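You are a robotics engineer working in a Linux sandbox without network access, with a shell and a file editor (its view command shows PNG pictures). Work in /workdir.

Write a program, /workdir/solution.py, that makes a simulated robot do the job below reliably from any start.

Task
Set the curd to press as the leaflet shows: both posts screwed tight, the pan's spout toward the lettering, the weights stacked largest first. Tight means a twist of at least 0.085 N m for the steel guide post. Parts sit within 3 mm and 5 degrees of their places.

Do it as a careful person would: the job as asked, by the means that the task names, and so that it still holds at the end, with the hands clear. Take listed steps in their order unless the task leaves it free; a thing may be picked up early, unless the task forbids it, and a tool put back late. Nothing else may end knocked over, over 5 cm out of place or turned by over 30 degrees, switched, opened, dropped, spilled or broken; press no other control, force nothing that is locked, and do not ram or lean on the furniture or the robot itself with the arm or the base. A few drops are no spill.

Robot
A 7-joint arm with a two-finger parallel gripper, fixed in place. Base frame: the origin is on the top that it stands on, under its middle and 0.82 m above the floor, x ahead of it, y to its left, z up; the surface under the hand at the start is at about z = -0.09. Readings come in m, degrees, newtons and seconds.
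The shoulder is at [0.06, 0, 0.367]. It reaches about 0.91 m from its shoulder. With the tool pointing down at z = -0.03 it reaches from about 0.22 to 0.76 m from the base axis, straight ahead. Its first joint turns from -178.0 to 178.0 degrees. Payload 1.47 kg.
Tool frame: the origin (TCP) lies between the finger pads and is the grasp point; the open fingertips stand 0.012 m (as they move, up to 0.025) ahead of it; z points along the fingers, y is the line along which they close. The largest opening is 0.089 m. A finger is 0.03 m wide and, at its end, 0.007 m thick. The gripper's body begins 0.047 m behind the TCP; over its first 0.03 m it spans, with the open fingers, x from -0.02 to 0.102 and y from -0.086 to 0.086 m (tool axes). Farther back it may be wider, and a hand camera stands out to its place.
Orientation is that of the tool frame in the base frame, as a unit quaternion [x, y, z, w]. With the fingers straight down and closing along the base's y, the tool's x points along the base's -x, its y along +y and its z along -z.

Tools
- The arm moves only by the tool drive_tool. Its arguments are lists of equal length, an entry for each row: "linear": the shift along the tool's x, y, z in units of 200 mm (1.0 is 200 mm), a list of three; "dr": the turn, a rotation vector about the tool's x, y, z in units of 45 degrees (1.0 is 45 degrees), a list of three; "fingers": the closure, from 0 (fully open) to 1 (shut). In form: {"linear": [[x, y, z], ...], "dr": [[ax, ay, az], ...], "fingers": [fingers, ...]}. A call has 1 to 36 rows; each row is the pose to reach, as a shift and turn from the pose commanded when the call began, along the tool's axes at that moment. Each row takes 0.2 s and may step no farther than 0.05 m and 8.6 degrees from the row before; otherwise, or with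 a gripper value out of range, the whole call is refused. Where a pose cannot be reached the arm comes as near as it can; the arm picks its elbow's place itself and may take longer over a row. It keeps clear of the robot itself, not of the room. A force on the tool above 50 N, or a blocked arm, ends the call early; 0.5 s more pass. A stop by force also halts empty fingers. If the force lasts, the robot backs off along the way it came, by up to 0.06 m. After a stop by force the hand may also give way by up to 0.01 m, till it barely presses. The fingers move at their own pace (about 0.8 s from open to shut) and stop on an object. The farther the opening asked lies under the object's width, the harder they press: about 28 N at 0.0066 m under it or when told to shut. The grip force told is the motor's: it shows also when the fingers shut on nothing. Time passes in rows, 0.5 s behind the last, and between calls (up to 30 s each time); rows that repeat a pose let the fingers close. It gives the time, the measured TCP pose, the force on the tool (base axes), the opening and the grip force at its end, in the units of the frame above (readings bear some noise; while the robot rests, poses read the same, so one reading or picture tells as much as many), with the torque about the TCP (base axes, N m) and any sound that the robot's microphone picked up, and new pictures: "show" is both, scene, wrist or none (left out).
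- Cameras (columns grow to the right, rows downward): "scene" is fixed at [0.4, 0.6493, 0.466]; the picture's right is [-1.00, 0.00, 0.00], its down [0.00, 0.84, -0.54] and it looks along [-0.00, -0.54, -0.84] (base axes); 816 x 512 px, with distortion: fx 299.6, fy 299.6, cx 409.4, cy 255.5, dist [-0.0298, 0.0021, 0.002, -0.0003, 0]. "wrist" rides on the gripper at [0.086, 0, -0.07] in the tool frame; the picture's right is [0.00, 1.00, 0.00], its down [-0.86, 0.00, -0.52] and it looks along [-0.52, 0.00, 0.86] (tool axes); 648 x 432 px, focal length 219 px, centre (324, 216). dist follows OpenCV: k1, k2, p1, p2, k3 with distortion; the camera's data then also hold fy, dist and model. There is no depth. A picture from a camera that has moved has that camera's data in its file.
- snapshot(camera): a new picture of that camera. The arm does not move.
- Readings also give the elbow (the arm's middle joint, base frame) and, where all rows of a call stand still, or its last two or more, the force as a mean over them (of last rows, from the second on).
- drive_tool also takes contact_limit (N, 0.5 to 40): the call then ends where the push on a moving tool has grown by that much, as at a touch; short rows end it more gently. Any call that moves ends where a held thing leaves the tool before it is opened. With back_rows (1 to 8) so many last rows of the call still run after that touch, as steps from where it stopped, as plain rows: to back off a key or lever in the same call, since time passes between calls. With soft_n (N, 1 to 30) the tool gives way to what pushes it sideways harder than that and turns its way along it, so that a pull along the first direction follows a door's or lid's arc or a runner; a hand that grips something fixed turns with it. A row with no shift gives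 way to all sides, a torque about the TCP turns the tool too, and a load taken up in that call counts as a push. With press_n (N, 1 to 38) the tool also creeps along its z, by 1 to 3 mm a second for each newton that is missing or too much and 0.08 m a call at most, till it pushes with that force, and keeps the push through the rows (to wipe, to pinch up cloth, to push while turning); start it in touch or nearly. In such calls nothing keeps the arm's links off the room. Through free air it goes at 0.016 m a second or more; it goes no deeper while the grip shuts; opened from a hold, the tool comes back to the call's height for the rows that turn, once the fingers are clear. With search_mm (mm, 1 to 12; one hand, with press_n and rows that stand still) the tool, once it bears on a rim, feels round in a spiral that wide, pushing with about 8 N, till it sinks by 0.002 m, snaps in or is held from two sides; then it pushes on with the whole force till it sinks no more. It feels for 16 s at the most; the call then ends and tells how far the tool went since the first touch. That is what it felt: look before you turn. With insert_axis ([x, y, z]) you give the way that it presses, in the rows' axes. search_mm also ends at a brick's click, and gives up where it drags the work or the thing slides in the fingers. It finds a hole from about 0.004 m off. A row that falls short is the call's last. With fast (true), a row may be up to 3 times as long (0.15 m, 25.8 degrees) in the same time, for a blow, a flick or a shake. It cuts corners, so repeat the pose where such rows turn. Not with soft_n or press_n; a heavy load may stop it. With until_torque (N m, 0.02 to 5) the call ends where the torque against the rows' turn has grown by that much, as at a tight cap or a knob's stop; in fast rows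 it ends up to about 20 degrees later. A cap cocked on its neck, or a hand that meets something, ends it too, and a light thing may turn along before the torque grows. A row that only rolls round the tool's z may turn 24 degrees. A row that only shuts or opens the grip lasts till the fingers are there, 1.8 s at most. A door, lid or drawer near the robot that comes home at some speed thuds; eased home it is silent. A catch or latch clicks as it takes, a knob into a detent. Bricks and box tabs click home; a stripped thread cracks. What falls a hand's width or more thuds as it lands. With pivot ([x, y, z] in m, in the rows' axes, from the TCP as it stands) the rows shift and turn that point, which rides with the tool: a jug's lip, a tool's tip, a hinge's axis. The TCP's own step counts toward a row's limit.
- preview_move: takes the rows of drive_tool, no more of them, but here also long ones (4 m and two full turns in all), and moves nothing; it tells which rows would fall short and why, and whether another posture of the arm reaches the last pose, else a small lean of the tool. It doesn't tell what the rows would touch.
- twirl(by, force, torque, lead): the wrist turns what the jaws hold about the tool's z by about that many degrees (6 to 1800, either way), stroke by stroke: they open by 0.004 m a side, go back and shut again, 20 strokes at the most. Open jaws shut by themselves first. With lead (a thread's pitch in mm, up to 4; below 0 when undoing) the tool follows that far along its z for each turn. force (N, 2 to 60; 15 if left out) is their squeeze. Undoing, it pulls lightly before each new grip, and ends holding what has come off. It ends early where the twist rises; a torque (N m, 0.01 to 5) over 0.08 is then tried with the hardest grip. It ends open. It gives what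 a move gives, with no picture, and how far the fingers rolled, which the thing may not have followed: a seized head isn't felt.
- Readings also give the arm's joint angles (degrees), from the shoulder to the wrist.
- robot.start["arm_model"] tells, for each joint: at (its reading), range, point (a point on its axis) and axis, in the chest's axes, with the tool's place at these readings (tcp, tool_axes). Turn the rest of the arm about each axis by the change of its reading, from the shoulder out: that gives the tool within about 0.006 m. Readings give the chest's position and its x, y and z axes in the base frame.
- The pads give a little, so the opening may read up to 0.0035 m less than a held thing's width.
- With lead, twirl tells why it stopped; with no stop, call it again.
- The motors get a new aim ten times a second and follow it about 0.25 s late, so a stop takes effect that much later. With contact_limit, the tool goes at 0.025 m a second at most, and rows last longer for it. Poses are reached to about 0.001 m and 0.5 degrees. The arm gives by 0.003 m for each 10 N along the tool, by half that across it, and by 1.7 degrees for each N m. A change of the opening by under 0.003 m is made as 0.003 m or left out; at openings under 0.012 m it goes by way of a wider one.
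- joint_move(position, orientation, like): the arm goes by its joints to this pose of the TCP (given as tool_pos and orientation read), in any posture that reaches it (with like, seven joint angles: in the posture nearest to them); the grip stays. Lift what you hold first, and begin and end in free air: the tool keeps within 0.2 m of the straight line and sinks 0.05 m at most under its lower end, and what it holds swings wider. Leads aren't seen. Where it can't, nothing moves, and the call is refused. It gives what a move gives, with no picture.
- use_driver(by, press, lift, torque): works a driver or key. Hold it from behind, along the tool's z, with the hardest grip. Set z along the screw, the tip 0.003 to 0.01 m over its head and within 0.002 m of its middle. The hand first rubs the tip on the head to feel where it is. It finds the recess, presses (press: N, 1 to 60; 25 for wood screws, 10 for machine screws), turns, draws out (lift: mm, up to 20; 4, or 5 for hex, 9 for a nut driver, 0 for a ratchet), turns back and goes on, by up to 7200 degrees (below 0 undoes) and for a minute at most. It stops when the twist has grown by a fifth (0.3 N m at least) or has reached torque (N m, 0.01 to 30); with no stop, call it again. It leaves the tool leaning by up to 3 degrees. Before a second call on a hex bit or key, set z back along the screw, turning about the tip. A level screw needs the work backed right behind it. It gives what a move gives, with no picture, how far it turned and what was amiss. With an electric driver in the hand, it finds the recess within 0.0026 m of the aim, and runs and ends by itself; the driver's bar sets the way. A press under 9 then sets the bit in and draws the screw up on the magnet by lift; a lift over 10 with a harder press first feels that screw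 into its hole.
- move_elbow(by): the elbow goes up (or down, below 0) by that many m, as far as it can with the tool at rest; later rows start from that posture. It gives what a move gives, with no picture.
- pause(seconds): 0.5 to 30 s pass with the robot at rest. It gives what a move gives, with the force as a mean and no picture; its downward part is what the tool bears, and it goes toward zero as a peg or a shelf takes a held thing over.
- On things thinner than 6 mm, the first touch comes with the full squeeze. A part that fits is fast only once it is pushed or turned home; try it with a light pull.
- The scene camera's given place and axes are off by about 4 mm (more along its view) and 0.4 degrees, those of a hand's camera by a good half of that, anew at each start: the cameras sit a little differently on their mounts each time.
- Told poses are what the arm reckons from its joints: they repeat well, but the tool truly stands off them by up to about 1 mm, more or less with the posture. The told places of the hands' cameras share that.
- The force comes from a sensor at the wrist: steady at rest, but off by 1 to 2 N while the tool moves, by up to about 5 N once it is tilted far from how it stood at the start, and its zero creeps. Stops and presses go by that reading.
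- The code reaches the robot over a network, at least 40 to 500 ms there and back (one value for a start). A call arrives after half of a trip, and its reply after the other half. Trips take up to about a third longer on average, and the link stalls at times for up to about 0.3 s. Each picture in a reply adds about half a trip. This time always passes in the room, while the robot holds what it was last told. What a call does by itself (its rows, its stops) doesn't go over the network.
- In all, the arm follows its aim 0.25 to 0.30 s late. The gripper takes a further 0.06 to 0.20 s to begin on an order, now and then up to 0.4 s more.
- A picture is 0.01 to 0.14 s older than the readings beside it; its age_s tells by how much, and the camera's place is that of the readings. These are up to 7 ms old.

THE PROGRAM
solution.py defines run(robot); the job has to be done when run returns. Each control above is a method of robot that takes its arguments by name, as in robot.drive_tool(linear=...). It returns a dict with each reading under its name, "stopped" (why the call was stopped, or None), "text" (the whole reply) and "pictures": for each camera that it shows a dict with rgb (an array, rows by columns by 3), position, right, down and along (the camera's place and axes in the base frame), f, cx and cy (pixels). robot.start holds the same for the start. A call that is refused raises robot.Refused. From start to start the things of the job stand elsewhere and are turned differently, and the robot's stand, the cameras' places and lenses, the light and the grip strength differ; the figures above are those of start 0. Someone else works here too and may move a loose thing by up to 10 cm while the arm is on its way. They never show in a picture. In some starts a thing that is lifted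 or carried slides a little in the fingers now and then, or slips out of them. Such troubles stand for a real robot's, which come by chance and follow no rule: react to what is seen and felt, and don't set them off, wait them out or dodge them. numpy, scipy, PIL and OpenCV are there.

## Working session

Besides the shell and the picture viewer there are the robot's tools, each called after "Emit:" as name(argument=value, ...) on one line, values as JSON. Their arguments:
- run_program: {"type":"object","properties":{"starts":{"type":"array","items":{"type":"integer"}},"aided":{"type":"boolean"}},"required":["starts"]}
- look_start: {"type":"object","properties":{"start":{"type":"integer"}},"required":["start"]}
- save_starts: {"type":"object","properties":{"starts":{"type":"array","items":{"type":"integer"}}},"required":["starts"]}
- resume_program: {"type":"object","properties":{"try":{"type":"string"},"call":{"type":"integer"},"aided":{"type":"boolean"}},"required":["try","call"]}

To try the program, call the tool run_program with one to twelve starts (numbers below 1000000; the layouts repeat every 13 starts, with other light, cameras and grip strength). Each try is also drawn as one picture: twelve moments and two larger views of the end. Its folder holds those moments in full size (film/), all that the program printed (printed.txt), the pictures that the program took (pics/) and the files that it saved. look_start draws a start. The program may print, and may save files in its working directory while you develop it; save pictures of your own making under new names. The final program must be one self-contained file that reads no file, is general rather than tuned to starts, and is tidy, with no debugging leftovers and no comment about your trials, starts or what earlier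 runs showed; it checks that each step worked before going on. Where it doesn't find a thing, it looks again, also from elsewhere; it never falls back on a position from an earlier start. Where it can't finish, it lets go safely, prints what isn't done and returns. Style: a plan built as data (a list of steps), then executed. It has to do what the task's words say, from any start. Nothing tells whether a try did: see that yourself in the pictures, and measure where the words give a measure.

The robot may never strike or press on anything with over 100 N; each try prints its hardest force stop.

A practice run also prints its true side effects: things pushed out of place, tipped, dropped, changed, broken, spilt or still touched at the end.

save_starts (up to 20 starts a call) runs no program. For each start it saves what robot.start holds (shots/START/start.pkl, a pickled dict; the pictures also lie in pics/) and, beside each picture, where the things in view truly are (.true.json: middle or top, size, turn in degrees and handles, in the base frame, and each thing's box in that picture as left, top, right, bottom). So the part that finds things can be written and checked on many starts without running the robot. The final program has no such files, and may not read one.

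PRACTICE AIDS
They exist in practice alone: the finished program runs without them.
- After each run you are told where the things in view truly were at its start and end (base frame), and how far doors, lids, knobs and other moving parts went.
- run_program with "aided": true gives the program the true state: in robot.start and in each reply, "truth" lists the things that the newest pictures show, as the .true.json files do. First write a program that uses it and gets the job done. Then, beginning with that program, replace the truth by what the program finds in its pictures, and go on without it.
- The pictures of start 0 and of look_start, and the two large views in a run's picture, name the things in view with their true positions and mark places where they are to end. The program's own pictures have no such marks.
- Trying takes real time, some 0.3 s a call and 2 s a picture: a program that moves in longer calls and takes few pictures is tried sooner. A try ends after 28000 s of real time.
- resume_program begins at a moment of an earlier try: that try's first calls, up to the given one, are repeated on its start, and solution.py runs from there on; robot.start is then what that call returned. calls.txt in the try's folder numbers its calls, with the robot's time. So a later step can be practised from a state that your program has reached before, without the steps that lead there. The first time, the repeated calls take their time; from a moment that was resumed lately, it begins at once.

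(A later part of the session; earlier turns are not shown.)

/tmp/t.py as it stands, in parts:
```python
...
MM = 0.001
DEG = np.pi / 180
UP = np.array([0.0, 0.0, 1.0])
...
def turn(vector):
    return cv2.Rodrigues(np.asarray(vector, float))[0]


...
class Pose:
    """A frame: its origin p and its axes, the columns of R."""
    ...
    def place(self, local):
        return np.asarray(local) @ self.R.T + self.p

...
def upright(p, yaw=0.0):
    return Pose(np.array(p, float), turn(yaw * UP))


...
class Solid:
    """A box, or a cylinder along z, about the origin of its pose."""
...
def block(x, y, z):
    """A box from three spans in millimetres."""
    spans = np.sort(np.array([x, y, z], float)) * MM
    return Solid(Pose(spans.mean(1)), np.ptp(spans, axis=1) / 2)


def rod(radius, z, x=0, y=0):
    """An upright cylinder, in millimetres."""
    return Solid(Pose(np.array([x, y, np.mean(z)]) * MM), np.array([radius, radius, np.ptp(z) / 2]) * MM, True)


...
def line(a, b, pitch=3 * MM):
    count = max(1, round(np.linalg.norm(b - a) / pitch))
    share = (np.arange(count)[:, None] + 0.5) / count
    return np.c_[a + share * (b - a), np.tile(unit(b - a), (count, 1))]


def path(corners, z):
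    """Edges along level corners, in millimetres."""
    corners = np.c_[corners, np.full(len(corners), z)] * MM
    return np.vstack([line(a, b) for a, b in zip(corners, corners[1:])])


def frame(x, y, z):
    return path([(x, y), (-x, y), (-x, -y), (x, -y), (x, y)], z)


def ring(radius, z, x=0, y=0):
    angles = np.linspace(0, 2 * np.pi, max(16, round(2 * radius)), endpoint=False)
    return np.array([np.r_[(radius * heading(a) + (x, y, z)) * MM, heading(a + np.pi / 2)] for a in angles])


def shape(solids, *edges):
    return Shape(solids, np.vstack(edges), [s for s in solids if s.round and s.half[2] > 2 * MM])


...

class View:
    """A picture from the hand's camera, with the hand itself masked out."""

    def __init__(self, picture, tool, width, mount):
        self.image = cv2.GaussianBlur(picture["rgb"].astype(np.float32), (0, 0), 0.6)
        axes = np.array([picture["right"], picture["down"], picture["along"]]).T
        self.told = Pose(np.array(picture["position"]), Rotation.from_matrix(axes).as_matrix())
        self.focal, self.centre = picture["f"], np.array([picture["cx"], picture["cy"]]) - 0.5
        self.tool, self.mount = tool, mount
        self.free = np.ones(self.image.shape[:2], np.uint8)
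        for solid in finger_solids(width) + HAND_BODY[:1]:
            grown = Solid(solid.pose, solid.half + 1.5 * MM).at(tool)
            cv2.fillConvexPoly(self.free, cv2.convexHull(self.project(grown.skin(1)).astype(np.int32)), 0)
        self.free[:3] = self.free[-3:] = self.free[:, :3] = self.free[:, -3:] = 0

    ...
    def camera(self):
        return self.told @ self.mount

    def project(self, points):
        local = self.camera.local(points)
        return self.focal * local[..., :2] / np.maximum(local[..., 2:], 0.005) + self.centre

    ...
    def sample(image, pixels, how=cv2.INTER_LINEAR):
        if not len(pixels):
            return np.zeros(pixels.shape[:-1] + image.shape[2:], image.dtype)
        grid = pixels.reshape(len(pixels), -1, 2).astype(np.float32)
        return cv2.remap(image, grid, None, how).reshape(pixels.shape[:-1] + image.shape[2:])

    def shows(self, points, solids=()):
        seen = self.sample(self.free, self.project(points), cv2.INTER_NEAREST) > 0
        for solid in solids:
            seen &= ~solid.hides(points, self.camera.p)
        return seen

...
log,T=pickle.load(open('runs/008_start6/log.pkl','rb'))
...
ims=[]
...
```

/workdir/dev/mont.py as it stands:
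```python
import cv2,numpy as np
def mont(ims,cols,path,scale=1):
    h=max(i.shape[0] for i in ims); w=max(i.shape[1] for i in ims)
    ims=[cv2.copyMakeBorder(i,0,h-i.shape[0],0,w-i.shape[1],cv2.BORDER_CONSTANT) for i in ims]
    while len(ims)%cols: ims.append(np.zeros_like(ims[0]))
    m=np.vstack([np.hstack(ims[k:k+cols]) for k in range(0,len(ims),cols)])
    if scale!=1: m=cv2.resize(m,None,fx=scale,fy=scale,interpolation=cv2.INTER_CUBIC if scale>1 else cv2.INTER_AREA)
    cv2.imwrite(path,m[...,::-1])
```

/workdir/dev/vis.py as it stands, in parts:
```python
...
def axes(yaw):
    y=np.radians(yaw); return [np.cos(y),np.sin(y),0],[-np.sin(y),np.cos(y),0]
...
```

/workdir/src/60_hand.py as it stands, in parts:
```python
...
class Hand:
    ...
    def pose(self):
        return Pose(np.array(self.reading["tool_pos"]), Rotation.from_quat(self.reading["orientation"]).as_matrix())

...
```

```bash
cd /workdir
cat >> src/20_shapes.py <<'EOF'


def weight_shape(radius, height):
    return shape([rod(radius, (0, height))], ring(radius - 0.3, height), ring(7.5, height), ring(radius - 0.3, 0))


def pan_shape():
    def rim(a):
        return path([(8, -a), (a, -a), (a, a), (-a, a), (-a, -a), (-8, -a)], 22)
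    walls = [block((-48, 48), (side * 45.3, side * 48), (0, 22)) for side in (-1, 1)]
    walls += [block((side * 45.3, side * 48), (-48, 48), (0, 22)) for side in (-1, 1)]
    return shape(walls + [block((-48, 48), (-48, 48), (0, 4)), block((-8, 8), (-74, -48), (4, 12.5)), rod(25, (4, 10))],
                 rim(47.8), rim(45.2), frame(47.2, 47.2, 0), frame(45.2, 45.2, 4), ring(24.8, 10),
                 path([(7.7, -48), (7.7, -73), (-7.7, -73), (-7.7, -48)], 12.5))


def leaflet_shape():
    face = Solid(Pose(np.array([0, -23, 132.5]) * MM, turn([-29 * DEG, 0, 0])), np.array([210, 1.5, 152]) * MM)
    corners = face.pose.place(np.array([(1, 0, 1), (-1, 0, 1), (-1, 0, -1), (1, 0, -1), (1, 0, 1)]) * face.half)
    props = [block((-170, 170), (y, 96), (0, 1.6 * (y + 96))) for y in (-60, -20, 20)]
    return shape([face] + props, *[line(a, b, 6 * MM) for a, b in zip(corners, corners[1:])])


STUDS = (-85, 85)
BASE = shape([block((-110, 110), (-65, 65), (0, 24.4))] + [rod(3.9, (27, 38), x) for x in STUDS],
             frame(109.8, 64.9, 24.4), frame(109.8, 64.9, 0), frame(49, 49, 24.4),
             *[ring(11, 27, x) for x in STUDS], *[ring(3, 39, x) for x in STUDS])
POST = shape([rod(8, (0, 157))], ring(5.6, 160), ring(8, 0))
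RACK = shape([block((-55, 55), (-32, 32), (0, 36))], frame(55, 32, 35.7), frame(55, 32, 0))
PAN = pan_shape()
CURD = shape([rod(25.5, (1, 39))], ring(24, 40), ring(24, 0))
HOOP = shape([rod(30.5, (0, 70))], ring(30.5, 70), ring(28, 70), ring(30.5, 0))
FOLLOWER = shape([rod(26.2, (0, 11.6)), rod(13, (11.6, 56))],
                 ring(26.2, 11.6), ring(26.2, 0), ring(12.5, 56), ring(13, 11.6))
BAR = shape([block((-106, 106), (-22, 22), (0, 15.2)), rod(6, (15.2, 98))],
            frame(106, 22, 15.2), frame(106, 22, 0), ring(3.6, 100), *[ring(8.8, 15.2, x) for x in STUDS])
LARGE, MEDIUM, SMALL = weight_shape(29, 28), weight_shape(25, 23), weight_shape(21, 22)
COASTER = shape([rod(44, (0, 4))], ring(44, 6))
LEAFLET = leaflet_shape()
EOF
python3 - <<'EOF'
s=open('/workdir/src/40_vision.py').read()
a=s.index('class View:'); b=s.index('        self.free = np.ones')
s=s[:a]+'''def camera_axes(picture):
    return Rotation.from_matrix(np.array([picture["right"], picture["down"], picture["along"]]).T).as_matrix()


class View:
    """A picture from the hand's camera, with the hand itself masked out."""

    def __init__(self, picture, tool, width, mount):
        self.image = cv2.GaussianBlur(picture["rgb"].astype(np.float32), (0, 0), 0.6)
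        self.told = Pose(tool.p, camera_axes(picture))
        self.focal, self.centre = picture["f"], np.array([picture["cx"], picture["cy"]]) - 0.5
        self.tool, self.mount = tool, mount
'''+s[b:]
open('/workdir/src/40_vision.py','w').write(s)
EOF
cat > dev/data.py <<'EOF'
import pickle,sys,json,glob,time
sys.path.insert(0,'/workdir/dev')
from mont import mont
np.set_printoptions(precision=2,suppress=True,linewidth=190)
def toolpose(L): return Pose(np.array(L['tool_pos']),Rotation.from_quat(L['orientation']).as_matrix())
KEY={'cheese press base':'base','blue whey pan':'pan','wrapped curd':'curd','perforated cheese hoop':'hoop','wooden follower':'follower','pressing bar':'bar','large iron weight':'large','medium iron weight':'medium','small iron weight':'small','steel guide post':'post','leaflet':'leaflet','curd stand':'coaster','drilled post rest':'rack'}
def truth(k):
    T={}
    for t in json.load(open(f'/workdir/shots/{k%13}/pics/000_scene.true.json'))['things']:
        if t['name'] in KEY:
            n=KEY[t['name']]; P=upright([*t['centre'][:2],t['foot_top_z'][0]],t['yaw']*DEG)
            if n=='pan': P=P@Pose(np.array([0,0.013,0]))
            T[n+('2' if n in T else '')]=P
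    T['rack']=Pose((T['post'].p+T['post2'].p)/2-0.008*UP,T['post'].R)
    return T
def load(k,run='005'):
    L=pickle.load(open(f'/workdir/runs/{run}_start{k}/log.pkl','rb'))
    p=L[0]['pic']; mount=Pose((p['position']-L[0]['last']['tool_pos'])@camera_axes(p))
    return [View(l['pic'],toolpose(l['last']),l['last']['width'],mount) for l in L],truth(k)
EOF
cat > dev/col.py <<'EOF'
def feat(c): 
    c=np.log(c+4.0); return np.stack([c[...,0]-c[...,1],c[...,2]-c[...,1],c[...,1]],-1)
spots={'base':(0,0,24),'pan':(0,0,10),'curd':(8,8,40),'hoop':(29,0,70),'follower':(0,0,56),'bar':(45,0,15),'large':(18,0,28),'small':(14,0,22),'post':(0,0,160),'rack':(0,20,36),'leaflet':(-150,45,255)}
S={n:[] for n in spots}; tab=[]
for k in range(12):
    V,T=load(k); 
    for v in V[2:]:
        pts=T['base'].place(np.array([[x,y,0] for x in np.arange(-.3,.3,.02) for y in np.arange(-.3,.3,.02)]))
        ok=v.shows(pts); F=feat(v.sample(v.image,v.project(pts))[ok]); F=F[F[:,1]<-0.2]
        if len(F)<30: continue
        t=np.median(F,0); tab.append(t)
        for n,s in spots.items():
            if n not in T: continue
            p=T[n].place(np.array([s])*MM)
            if v.shows(p)[0] and np.linalg.norm((p[0]-v.camera.p)[:2])<0.3: S[n].append(feat(v.sample(v.image,v.project(p)))[0]-t)
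print('table',np.percentile(tab,[0,10,50,90,100],axis=0).T.tolist().__repr__()[:0],*np.percentile(tab,[0,10,50,90,100],axis=0).T)
for n in S: print(n.ljust(9),len(S[n]),*np.percentile(S[n],[3,20,50,80,97],axis=0).T)
V,T=load(3); ims=[]
for v in V[:6]:
    im=v.image.copy(); im[v.free==0]*=0.5; im[(v.free==0),0]+=60; ims.append(im.clip(0,255).astype(np.uint8))
mont(ims,3,'pics/a.png',0.8)
EOF
cat src/[1-4]0_*.py dev/data.py dev/col.py > /tmp/t.py; python3 /tmp/t.py
```

```text
table  [0.09 0.12 0.16 0.2  0.24] [-0.41 -0.39 -0.36 -0.32 -0.24] [4.93 5.08 5.21 5.32 5.47]
base      38 [-0.26 -0.25 -0.24 -0.23 -0.2 ] [0.34 0.35 0.36 0.38 0.39] [-0.45 -0.39 -0.32 -0.24 -0.21]
pan       23 [-0.66 -0.47 -0.45 -0.4  -0.37] [0.52 0.55 0.58 0.6  0.69] [-0.27 -0.15 -0.12 -0.07 -0.05]
curd      21 [-0.17 -0.16 -0.16 -0.14 -0.1 ] [0.24 0.25 0.26 0.27 0.3 ] [0.07 0.17 0.19 0.24 0.29]
hoop      12 [-0.14 -0.14 -0.1  -0.09 -0.05] [0.12 0.21 0.25 0.28 0.3 ] [-0.14 -0.04  0.1   0.18  0.24]
follower  20 [-0.03 -0.01  0.01  0.03  0.04] [-0.04 -0.03 -0.01  0.01  0.02] [-0.01  0.03  0.06  0.08  0.11]
bar       29 [0.05 0.07 0.09 0.1  0.11] [0.06 0.09 0.11 0.13 0.15] [-0.59 -0.57 -0.5  -0.47 -0.43]
large     32 [-0.2  -0.19 -0.18 -0.15 -0.1 ] [0.28 0.3  0.32 0.34 0.35] [-0.7  -0.59 -0.53 -0.42 -0.37]
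small     21 [-0.19 -0.18 -0.17 -0.13 -0.1 ] [0.24 0.29 0.31 0.32 0.33] [-0.68 -0.58 -0.53 -0.46 -0.4 ]
post      27 [-0.2  -0.19 -0.17 -0.15 -0.1 ] [0.27 0.32 0.35 0.36 0.37] [-0.08  0.14  0.25  0.32  0.45]
rack      27 [-0.09 -0.08 -0.07 -0.04 -0.  ] [0.03 0.05 0.07 0.09 0.12] [-0.33 -0.04  0.08  0.15  0.2 ]
leaflet   16 [-0.17 -0.16 -0.15 -0.15 -0.12] [0.25 0.27 0.28 0.3  0.32] [-1.19 -0.84 -0.17  0.08  0.22]
```

View /workdir/pics/a.png

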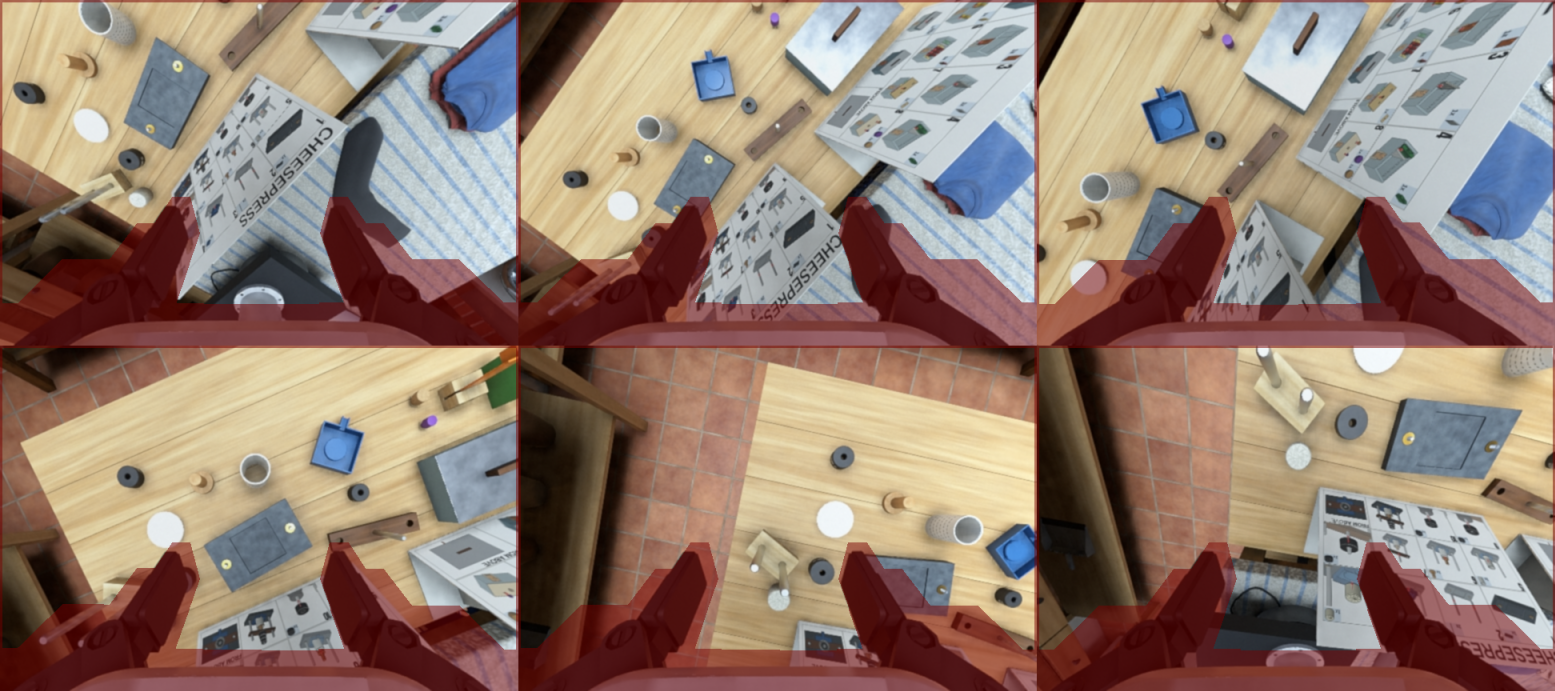

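```bash
cd /workdir && ls -la . src dev runs && cat src/10_geometry.py src/20_shapes.py
```

```text
.:
total 56
drwxr-xr-x  8 agent agent  4096 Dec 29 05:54 .
drwxr-xr-x 22 root  root   4096 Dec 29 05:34 ..
drwxr-xr-x  2 agent agent  4096 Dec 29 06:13 dev
drwxr-xr-x  2 agent agent  4096 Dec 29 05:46 pics
drwxr-xr-x 20 agent agent  4096 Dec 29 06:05 runs
drwxr-xr-x 28 agent agent  4096 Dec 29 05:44 shots
-rw-r--r--  1 agent agent 16771 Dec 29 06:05 solution.py
drwxr-xr-x  2 agent agent  4096 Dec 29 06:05 src
drwxr-xr-x  3 agent agent  4096 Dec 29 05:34 start0

dev:
total 64
drwxr-xr-x 2 agent agent 4096 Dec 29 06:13 .
drwxr-xr-x 8 agent agent 4096 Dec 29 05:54 ..
-rw-r--r-- 1 agent agent 3802 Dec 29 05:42 base.py
-rw-r--r-- 1 agent agent 1299 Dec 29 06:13 col.py
-rw-r--r-- 1 agent agent 1285 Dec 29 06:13 data.py
-rw-r--r-- 1 agent agent 7219 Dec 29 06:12 dims.py
-rw-r--r-- 1 agent agent 1197 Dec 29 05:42 e1.py
-rw-r--r-- 1 agent agent  770 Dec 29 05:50 e2.py
-rw-r--r-- 1 agent agent 1045 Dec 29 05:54 e3.py
-rw-r--r-- 1 agent agent 1365 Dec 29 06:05 e4.py
-rw-r--r-- 1 agent agent  504 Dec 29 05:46 mont.py
-rw-r--r-- 1 agent agent 1621 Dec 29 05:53 ov.py
-rw-r--r-- 1 agent agent  711 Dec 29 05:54 t_arm.py
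-rw-r--r-- 1 agent agent  664 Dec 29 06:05 truthbench.py
-rw-r--r-- 1 agent agent 1471 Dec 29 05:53 vis.py

runs:
total 80
drwxr-xr-x 20 agent agent 4096 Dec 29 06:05 .
drwxr-xr-x  8 agent agent 4096 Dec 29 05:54 ..
drwxr-xr-x  3 agent agent 4096 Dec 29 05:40 002_start12
drwxr-xr-x  4 agent agent 4096 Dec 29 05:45 004_start9
drwxr-xr-x  4 agent agent 4096 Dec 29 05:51 005_start0
drwxr-xr-x  4 agent agent 4096 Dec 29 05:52 005_start1
drwxr-xr-x  4 agent agent 4096 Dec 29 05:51 005_start10
drwxr-xr-x  4 agent agent 4096 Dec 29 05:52 005_start11
drwxr-xr-x  4 agent agent 4096 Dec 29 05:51 005_start2
drwxr-xr-x  4 agent agent 4096 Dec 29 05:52 005_start3
drwxr-xr-x  4 agent agent 4096 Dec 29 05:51 005_start4
drwxr-xr-x  4 agent agent 4096 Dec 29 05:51 005_start5
drwxr-xr-x  4 agent agent 4096 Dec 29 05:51 005_start6
drwxr-xr-x  4 agent agent 4096 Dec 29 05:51 005_start7
drwxr-xr-x  4 agent agent 4096 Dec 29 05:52 005_start8
drwxr-xr-x  4 agent agent 4096 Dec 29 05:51 005_start9
drwxr-xr-x  4 agent agent 4096 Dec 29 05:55 006_start9
drwxr-xr-x  4 agent agent 4096 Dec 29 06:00 007_start12
drwxr-xr-x  4 agent agent 4096 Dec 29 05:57 007_start5
drwxr-xr-x  4 agent agent 4096 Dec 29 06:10 008_start6

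src:
total 36
drwxr-xr-x 2 agent agent 4096 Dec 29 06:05 .
drwxr-xr-x 8 agent agent 4096 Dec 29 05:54 ..
-rw-r--r-- 1 agent agent 4052 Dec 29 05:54 10_geometry.py
-rw-r--r-- 1 agent agent 4108 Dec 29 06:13 20_shapes.py
-rw-r--r-- 1 agent agent 4051 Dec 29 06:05 30_arm.py
-rw-r--r-- 1 agent agent 3446 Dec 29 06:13 40_vision.py
-rw-r--r-- 1 agent agent 6639 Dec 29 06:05 60_hand.py
from dataclasses import dataclass, field

import cv2
import numpy as np
from scipy import ndimage
from scipy.spatial.transform import Rotation

MM = 0.001
DEG = np.pi / 180
UP = np.array([0.0, 0.0, 1.0])


class Trouble(Exception):
    """A step did not come off as meant."""


# ---------------------------------------------------------------- geometry

def unit(v):
    return v / np.linalg.norm(v, axis=-1, keepdims=True)


def wrap(angle):
    return (angle + np.pi) % (2 * np.pi) - np.pi


def turn(vector):
    return cv2.Rodrigues(np.asarray(vector, float))[0]


def turn_of(matrix):
    return Rotation.from_matrix(matrix).as_rotvec()


def heading(yaw):
    return np.array([np.cos(yaw), np.sin(yaw), 0.0])


@dataclass
class Pose:
    """A frame: its origin p and its axes, the columns of R."""
    p: np.ndarray
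    R: np.ndarray = field(default_factory=lambda: np.eye(3))

    def __matmul__(self, other):
        return Pose(self.place(other.p), self.R @ other.R)

    def place(self, local):
        return np.asarray(local) @ self.R.T + self.p

    def local(self, points):
        return (points - self.p) @ self.R

    def inverse(self):
        return Pose(-self.p @ self.R, self.R.T)

    def shifted(self, by):
        return Pose(self.p + by, self.R)

    def turned(self, vector, about):
        Q = turn(vector)
        return Pose(about + Q @ (self.p - about), Q @ self.R)

    @property
    def yaw(self):
        return np.arctan2(self.R[1, 0], self.R[0, 0])

    @property
    def lean(self):
        return np.arccos(min(1.0, abs(self.R[2, 2])))


def upright(p, yaw=0.0):
    return Pose(np.array(p, float), turn(yaw * UP))


def pointing_down(yaw, tilt=0.0):
    """Tool axes with the camera toward yaw; a tilt swings the fingers that way."""
    return turn(yaw * UP) @ np.diag([1.0, -1.0, -1.0]) @ turn([0, tilt, 0])


@dataclass
class Solid:
    """A box, or a cylinder along z, about the origin of its pose."""
    pose: Pose
    half: np.ndarray
    round: bool = False

    def at(self, pose):
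        return Solid(pose @ self.pose, self.half, self.round)

    def distance(self, points):
        local = self.pose.local(points)
        out = np.abs(local) - self.half
        if self.round:
            out[..., 0] = np.hypot(local[..., 0], local[..., 1]) - self.half[0]
            out = out[..., ::2]
        return np.linalg.norm(np.maximum(out, 0), axis=-1) + np.minimum(out.max(-1), 0)

    def hides(self, points, eye, slack=0.4 * MM):
        """Which points lie behind the solid as seen from eye."""
        a, half = self.pose.local(points), self.half - slack
        d = self.pose.local(eye) - a + 1e-12
        ends = np.stack([(-half - a) / d, (half - a) / d])
        enter, leave = ends.min(0), ends.max(0)
        if self.round:
            dd, ad = (d[:, :2] ** 2).sum(1), (a[:, :2] * d[:, :2]).sum(1)
            root = np.sqrt(np.maximum(ad ** 2 - dd * ((a[:, :2] ** 2).sum(1) - half[0] ** 2), 0))
            enter[:, 0], leave[:, 0] = (-ad - root) / dd, (-ad + root) / dd
        return np.maximum(enter.max(1), 0) < np.minimum(leave.min(1), 1)

    def skin(self, pitch):
        """Points over the surface, about pitch apart."""
        spans = [np.linspace(-h, h, 2 + int(2 * h / pitch)) for h in self.half]
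        if self.round:
            ring = np.linspace(0, 2 * np.pi, 8 + int(6 * self.half[0] / pitch), endpoint=False)
            grid = np.array([self.half[0] * heading(a) + z * UP for a in ring for z in spans[2]])
        else:
            grid = np.stack(np.meshgrid(*spans), -1).reshape(-1, 3)
            grid = grid[np.isclose(np.abs(grid), self.half).any(1)]
        return self.pose.place(grid)


def block(x, y, z):
    """A box from three spans in millimetres."""
    spans = np.sort(np.array([x, y, z], float)) * MM
    return Solid(Pose(spans.mean(1)), np.ptp(spans, axis=1) / 2)


def rod(radius, z, x=0, y=0):
    """An upright cylinder, in millimetres."""
    return Solid(Pose(np.array([x, y, np.mean(z)]) * MM), np.array([radius, radius, np.ptp(z) / 2]) * MM, True)


# ---------------------------------------------------------------- what the things look like

@dataclass
class Shape:
    """Solids that block sight and motion, and sharp edges as rows of point and direction."""
    solids: list
    edges: np.ndarray
    outlined: list = field(default_factory=list)

    @property
    def height(self):
        return max(s.pose.p[2] + s.half[2] for s in self.solids)

    def contour(self, eye):
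        """The edges, and the outlines of the round solids as seen from eye."""
        rows = [self.edges]
        for s in self.outlined:
            dx, dy = (eye - s.pose.p)[:2]
            radius, distance = s.half[0], np.hypot(dx, dy)
            for side in (-1, 1) if distance > 1.3 * radius else ():
                middle = s.pose.p + radius * heading(np.arctan2(dy, dx) + side * np.arccos(radius / distance))
                reach = s.half[2] * UP
                rows.append(line(middle - reach, middle + reach))
        return np.vstack(rows)


def line(a, b, pitch=3 * MM):
    count = max(1, round(np.linalg.norm(b - a) / pitch))
    share = (np.arange(count)[:, None] + 0.5) / count
    return np.c_[a + share * (b - a), np.tile(unit(b - a), (count, 1))]


def path(corners, z):
    """Edges along level corners, in millimetres."""
    corners = np.c_[corners, np.full(len(corners), z)] * MM
    return np.vstack([line(a, b) for a, b in zip(corners, corners[1:])])


def frame(x, y, z):
    return path([(x, y), (-x, y), (-x, -y), (x, -y), (x, y)], z)


def ring(radius, z, x=0, y=0):
    angles = np.linspace(0, 2 * np.pi, max(16, round(2 * radius)), endpoint=False)
    return np.array([np.r_[(radius * heading(a) + (x, y, z)) * MM, heading(a + np.pi / 2)] for a in angles])


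def shape(solids, *edges):
    return Shape(solids, np.vstack(edges), [s for s in solids if s.round and s.half[2] > 2 * MM])


def weight_shape(radius, height):
    return shape([rod(radius, (0, height))], ring(radius - 0.3, height), ring(7.5, height), ring(radius - 0.3, 0))


def pan_shape():
    def rim(a):
        return path([(8, -a), (a, -a), (a, a), (-a, a), (-a, -a), (-8, -a)], 22)
    walls = [block((-48, 48), (side * 45.3, side * 48), (0, 22)) for side in (-1, 1)]
    walls += [block((side * 45.3, side * 48), (-48, 48), (0, 22)) for side in (-1, 1)]
    return shape(walls + [block((-48, 48), (-48, 48), (0, 4)), block((-8, 8), (-74, -48), (4, 12.5)), rod(25, (4, 10))],
                 rim(47.8), rim(45.2), frame(47.2, 47.2, 0), frame(45.2, 45.2, 4), ring(24.8, 10),
                 path([(7.7, -48), (7.7, -73), (-7.7, -73), (-7.7, -48)], 12.5))


def leaflet_shape():
    face = Solid(Pose(np.array([0, -23, 132.5]) * MM, turn([-29 * DEG, 0, 0])), np.array([210, 1.5, 152]) * MM)
    corners = face.pose.place(np.array([(1, 0, 1), (-1, 0, 1), (-1, 0, -1), (1, 0, -1), (1, 0, 1)]) * face.half)
    props = [block((-170, 170), (y, 96), (0, 1.6 * (y + 96))) for y in (-60, -20, 20)]
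    return shape([face] + props, *[line(a, b, 6 * MM) for a, b in zip(corners, corners[1:])])


STUDS = (-85, 85)
BASE = shape([block((-110, 110), (-65, 65), (0, 24.4))] + [rod(3.9, (27, 38), x) for x in STUDS],
             frame(109.8, 64.9, 24.4), frame(109.8, 64.9, 0), frame(49, 49, 24.4),
             *[ring(11, 27, x) for x in STUDS], *[ring(3, 39, x) for x in STUDS])
POST = shape([rod(8, (0, 157))], ring(5.6, 160), ring(8, 0))
RACK = shape([block((-55, 55), (-32, 32), (0, 36))], frame(55, 32, 35.7), frame(55, 32, 0))
PAN = pan_shape()
CURD = shape([rod(25.5, (1, 39))], ring(24, 40), ring(24, 0))
HOOP = shape([rod(30.5, (0, 70))], ring(30.5, 70), ring(28, 70), ring(30.5, 0))
FOLLOWER = shape([rod(26.2, (0, 11.6)), rod(13, (11.6, 56))],
                 ring(26.2, 11.6), ring(26.2, 0), ring(12.5, 56), ring(13, 11.6))
BAR = shape([block((-106, 106), (-22, 22), (0, 15.2)), rod(6, (15.2, 98))],
            frame(106, 22, 15.2), frame(106, 22, 0), ring(3.6, 100), *[ring(8.8, 15.2, x) for x in STUDS])
LARGE, MEDIUM, SMALL = weight_shape(29, 28), weight_shape(25, 23), weight_shape(21, 22)
COASTER = shape([rod(44, (0, 4))], ring(44, 6))
LEAFLET = leaflet_shape()
```

```bash
cd /workdir && cat src/30_arm.py src/40_vision.py src/60_hand.py
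```

```text
# ---------------------------------------------------------------- the robot's body

OPEN = 0.0889
CAMERA = np.array([0.086, 0.0, -0.07])
STAND = [block((-140, 140), (-220, 220), (0, 100)), rod(65, (100, 400), x=60)]


def fingertip(width):
    """How far the fingertips stand ahead of the TCP at this opening."""
    return np.sqrt(0.055 ** 2 - (width / 2 - 0.009) ** 2) - 0.030


def finger_solids(width):
    gap, tip = width / 2 / MM, fingertip(width) / MM
    return [solid for side in (-1, 1) for solid in (
        block((-15, 15), (side * gap, side * (gap + 8)), (tip - 22, tip)),
        block((-16, 16), (side * gap, side * (gap + 16)), (tip - 42, tip - 22)),
        block((-17, 17), (side * (gap + 4), side * (gap + 34)), (tip - 58, tip - 42)),
        block((-19, 19), (side * 20, side * max(gap + 42, 66)), (-95, tip - 58)))]


HAND_BODY = [block((-21, 21), (-50, 50), (-70, -47)), block((-30, 30), (-50, 50), (-100, -70)),
             block((-38, 38), (-50, 50), (-170, -100)), block((72, 110), (-16, 16), (-100, -58)),
             block((35, 75), (-8, 8), (-135, -90)), block((-62, -30), (-20, 20), (-130, -88))]


class Arm:
    """Kinematics of the arm, with the elbow kept on top."""

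    def __init__(self, start):
        model = start["arm_model"]
        chest = Pose(np.array(start["chest position"]), np.array(start["chest axes"]).T)
        self.zero, self.range = np.radians(model["at"]), np.radians(model["range"])
        self.points = chest.place(model["point"])
        self.axes = unit(np.array(model["axis"])) @ chest.R.T
        tool_axes = Rotation.from_matrix(np.array(model["tool_axes"]).T).as_matrix()
        self.tool = chest @ Pose(np.array(model["tcp"]), tool_axes)
        self.shoulder = self.points[0]

    def polar(self, p):
        """Bearing and distance of a place, seen from above the shoulder."""
        x, y = (p - self.shoulder)[:2]
        return np.arctan2(y, x), np.hypot(x, y)

    def at_polar(self, bearing, distance, z):
        return np.r_[self.shoulder[:2], z] + distance * heading(bearing)

    def forward(self, q):
        R, t = np.eye(3), np.zeros(3)
        points, axes = np.empty((7, 3)), np.empty((7, 3))
        for i in range(7):
            points[i], axes[i] = R @ self.points[i] + t, R @ self.axes[i]
            R = R @ turn(self.axes[i] * (q[i] - self.zero[i]))
            t = points[i] - R @ self.points[i]
        return Pose(t, R) @ self.tool, points, axes

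    def posture(self, pose):
        """Joint angles for a tool pose, or None where it is out of comfortable reach."""
        bearing, distance = self.polar(pose.p)
        q = np.array([bearing, 2.2 * distance - 0.4, 0, 3.5 - 3.2 * distance, 0, 0.6, 0])
        q[6] = wrap(self.forward(q)[0].yaw - pose.yaw)
        free = [0, 1, 3, 4, 5, 6]
        for _ in range(25):
            tool, points, axes = self.forward(q)
            error = np.r_[pose.p - tool.p, 0.3 * cv2.Rodrigues(pose.R @ tool.R.T)[0].ravel()]
            if np.linalg.norm(error) < 0.3 * MM:
                q[6] = wrap(q[6])
                inside = np.all(np.abs(q - self.range.mean(1)) < np.ptp(self.range, axis=1) / 2 - 4 * DEG)
                return q if inside and q[3] > 33 * DEG and abs(q[4]) < 60 * DEG else None
            J = np.vstack([np.cross(axes, tool.p - points).T, 0.3 * axes.T])[:, free]
            step = np.linalg.solve(J.T @ J + 1e-4 * np.eye(6), J.T @ error)
            q[free] += step * min(1, 0.4 / np.abs(step).max())
            q[3] = max(q[3], 28 * DEG)
        return None

    def links(self, q):
        """Centres and radii of balls that cover the upper arm, the forearm and the wrist."""
        tool, points, axes = self.forward(q)
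        chain = [points[1], points[2], points[3], points[4] - 0.26 * axes[4], points[4],
                 points[6] - 0.09 * axes[6], points[6]]
        share = np.linspace(0, 1, 6)[:, None]
        balls = np.vstack([a + share * (b - a) for a, b in zip(chain, chain[1:])])
        return balls, np.repeat([0.06, 0.06, 0.055, 0.055, 0.052, 0.045], len(share))


# ---------------------------------------------------------------- seeing

def camera_axes(picture):
    return Rotation.from_matrix(np.array([picture["right"], picture["down"], picture["along"]]).T).as_matrix()


class View:
    """A picture from the hand's camera, with the hand itself masked out."""

    def __init__(self, picture, tool, width, mount):
        self.image = cv2.GaussianBlur(picture["rgb"].astype(np.float32), (0, 0), 0.6)
        self.told = Pose(tool.p, camera_axes(picture))
        self.focal, self.centre = picture["f"], np.array([picture["cx"], picture["cy"]]) - 0.5
        self.tool, self.mount = tool, mount
        self.free = np.ones(self.image.shape[:2], np.uint8)
        for solid in finger_solids(width) + HAND_BODY[:1]:
            grown = Solid(solid.pose, solid.half + 1.5 * MM).at(tool)
            cv2.fillConvexPoly(self.free, cv2.convexHull(self.project(grown.skin(1)).astype(np.int32)), 0)
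        self.free[:3] = self.free[-3:] = self.free[:, :3] = self.free[:, -3:] = 0

    @property
    def camera(self):
        return self.told @ self.mount

    def project(self, points):
        local = self.camera.local(points)
        return self.focal * local[..., :2] / np.maximum(local[..., 2:], 0.005) + self.centre

    @staticmethod
    def sample(image, pixels, how=cv2.INTER_LINEAR):
        if not len(pixels):
            return np.zeros(pixels.shape[:-1] + image.shape[2:], image.dtype)
        grid = pixels.reshape(len(pixels), -1, 2).astype(np.float32)
        return cv2.remap(image, grid, None, how).reshape(pixels.shape[:-1] + image.shape[2:])

    def shows(self, points, solids=()):
        seen = self.sample(self.free, self.project(points), cv2.INTER_NEAREST) > 0
        for solid in solids:
            seen &= ~solid.hides(points, self.camera.p)
        return seen

    def match(self, edges, reach):
        """For model edges: the pixel offset to the picture's edge, its strength and its gradient in space."""
        pixels = self.project(edges[:, :3])
        along = unit(self.project(edges[:, :3] + 0.1 * MM * edges[:, 3:]) - pixels + 1e-9)
        across = along[:, ::-1] * (1, -1)
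        steps = np.arange(-reach - 1, reach + 1.01, 0.5)
        spots = pixels[:, None] + steps[:, None] * across[:, None]
        profile = sum(self.sample(self.image, spots + k * along[:, None]) for k in (-1, 0, 1)) / 3
        slope = np.linalg.norm(profile[:, 2:] - profile[:, :-2], axis=-1)
        before, peak, after = slope[:, :-2], slope[:, 1:-1], slope[:, 2:]
        merit = np.sqrt(peak) * ((peak >= before) & (peak > after)) / (1 + (steps[2:-2] / reach) ** 2)
        best = np.arange(len(edges)), merit.argmax(1)
        bend = np.minimum(before[best] - 2 * peak[best] + after[best], -1e-6)
        offset = steps[2:-2][best[1]] + 0.25 * np.clip((before[best] - after[best]) / bend, -1, 1)
        strength = np.where(merit[best] > 0, peak[best] ** 2 / (peak[best] ** 2 + 5.0 ** 2), 0)
        local = self.camera.local(edges[:, :3])
        gradient = np.c_[across, -(across * local[:, :2]).sum(1) / local[:, 2]] * self.focal / local[:, 2:]
        return offset, strength, gradient @ self.camera.R.T

    def visible_edges(self, form, pose, others):
        edges = form.contour(pose.local(self.camera.p))
        edges = np.c_[pose.place(edges[:, :3]), edges[:, 3:] @ pose.R.T]
        return edges[self.shows(edges[:, :3], [s.at(pose) for s in form.solids] + list(others))]


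# ---------------------------------------------------------------- moving

class Hand:
    """Moves the tool clear of what the bench is known to hold, and takes pictures."""

    def __init__(self, robot, bench):
        self.robot, self.bench, self.arm = robot, bench, Arm(robot.start)
        self.reading = robot.start
        self.aim = self.pose
        self.asked = OPEN
        self.held, self.hold = None, None

    @property
    def pose(self):
        return Pose(np.array(self.reading["tool_pos"]), Rotation.from_quat(self.reading["orientation"]).as_matrix())

    @property
    def width(self):
        return self.reading["width"]

    def call(self, control, aim=None, **arguments):
        """Run a control of the robot. Tells whether the tool stands at aim afterwards."""
        try:
            self.reading = getattr(self.robot, control)(**arguments)
        except self.robot.Refused as refusal:
            raise Trouble(f"{control} was refused: {refusal}") from None
        miss = (aim or self.pose).inverse() @ self.pose
        arrived = not self.reading["stopped"] and np.linalg.norm(miss.p) < 4 * MM \
            and np.linalg.norm(turn_of(miss.R)) < 2 * DEG
        self.aim = aim if aim and arrived else self.pose
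        return arrived

    def rows(self, poses, **options):
        steps = [self.aim.inverse() @ pose for pose in poses]
        return self.call("drive_tool", poses[-1], linear=[(s.p / 0.2).tolist() for s in steps],
                         dr=[(turn_of(s.R) / (45 * DEG)).tolist() for s in steps],
                         fingers=[float(np.clip(1 - self.asked / OPEN, 0, 1))] * len(steps), **options)

    def slide(self, goal, step=15 * MM, **options):
        """A straight move. Tells whether it got there."""
        shift, twist = goal.p - self.aim.p, turn_of(goal.R @ self.aim.R.T)
        count = int(min(35, max(np.linalg.norm(shift) / step, np.linalg.norm(twist) / (4 * DEG))) + 1)
        shares = (np.arange(count) + 1) / count
        return self.rows([Pose(self.aim.p + k * shift, turn(k * twist) @ self.aim.R) for k in shares], **options)

    def jaws(self, width):
        self.asked = float(np.clip(width, 0, OPEN))
        self.rows([self.aim] * 3)

    def look(self):
        picture = self.robot.snapshot(camera="wrist")["pictures"]["wrist"]
        return View(picture, self.pose, self.width, self.bench.mount)

    def skin(self, width, loaded=True):
        """Points over the hand and what it holds, in the tool's frame."""
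        solids = finger_solids(width) + HAND_BODY
        if self.held and loaded:
            solids = solids + [s.at(self.hold) for s in self.held.shape.solids]
        return np.vstack([s.skin(8 * MM) for s in solids])

    def clearance(self, q, skin, solids):
        """The least distance of hand and arm from the solids and from the robot's stand."""
        points = self.arm.forward(q)[0].place(skin)
        balls, radii = self.arm.links(q)
        middle = points.mean(0)
        extent = np.linalg.norm(points - middle, axis=1).max()
        least = min((s.distance(balls) - radii).min() for s in solids)
        least = min(least, 0.05, *((s.distance(balls[-12:]) - radii[-12:]).min() for s in STAND))
        for solid in solids + STAND:
            if solid.distance(middle) < extent + least:
                least = min(least, solid.distance(points).min())
        return least

    def room(self, poses, skin, solids):
        """The least clearance over tool poses, or -1 where one is out of reach."""
        postures = [self.arm.posture(pose) for pose in poses]
        if any(q is None for q in postures):
            return -1.0
        return min(self.clearance(q, skin, solids) for q in postures)

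    def raised(self, pose, level):
        """A pose within reach over the given one."""
        bearing, distance = self.arm.polar(pose.p)
        for out, R in ((distance, pose.R), (np.clip(distance, 0.27, 0.66), pose.R),
                       (np.clip(distance, 0.27, 0.66), pointing_down(pose.yaw))):
            via = Pose(self.arm.at_polar(bearing, out, max(level, pose.p[2])), R)
            if self.arm.posture(via) is not None:
                return via
        return pose

    def route(self, goal):
        """Poses to pass on the lowest way to goal that is clear, or None."""
        start, end = np.radians(self.reading["joint angles"]), self.arm.posture(goal)
        if end is None:
            return None
        skin, solids = self.skin(self.width), self.bench.solids(self.held)
        margin = min(0.02, 0.8 * min(self.clearance(q, skin, solids) for q in (start, end)))

        def clear(a, b):
            way = np.linspace(a, b, 2 + int(np.abs((b - a) * (1, 1, 1, 1, 0.5, 0.5, 0.4)).max() / (2.5 * DEG)))
            tcp = np.array([self.arm.forward(q)[0].p for q in way])
            return tcp[:, 2].min() > min(tcp[0, 2], tcp[-1, 2]) - 0.04 \
                and np.linalg.norm(tcp - np.linspace(tcp[0], tcp[-1], len(tcp)), axis=1).max() < 0.17 \
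                and all(self.clearance(q, skin, solids) > margin for q in way[1:-1])

        if clear(start, end):
            return [goal]
        low = min(self.pose.p[2], goal.p[2])
        for level in np.arange(low + 0.025, self.bench.level + 0.52, 0.025):
            first, last = self.raised(self.pose, level), self.raised(goal, level)
            ends = [self.arm.posture(first), self.arm.posture(last)]
            if any(q is None for q in ends):
                continue
            middle = self.arm.forward(np.mean(ends, axis=0))[0]
            for stops in ([first, last], [first, self.raised(middle, level), last]):
                postures = [start] + [self.arm.posture(pose) for pose in stops] + [end]
                if all(q is not None for q in postures) and all(map(clear, postures, postures[1:])):
                    return [pose for pose, here, there in zip(stops + [goal], postures, postures[1:])
                            if np.abs(there - here).max() > 0.5 * DEG or pose is goal]
        return None

    def swing(self, goal):
        """Go to goal by the joints, with the elbow on top."""
        return self.call("joint_move", goal, position=goal.p.tolist(),
                         orientation=Rotation.from_matrix(goal.R).as_quat().tolist(),
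                         like=np.degrees(self.arm.posture(goal)).tolist())

    def travel(self, goal):
        stops = self.route(goal)
        if stops is None:
            raise Trouble("there is no clear way")
        for stop in stops:
            if not self.swing(stop):
                raise Trouble(f"the move ended early: {self.reading['stopped']}")
```

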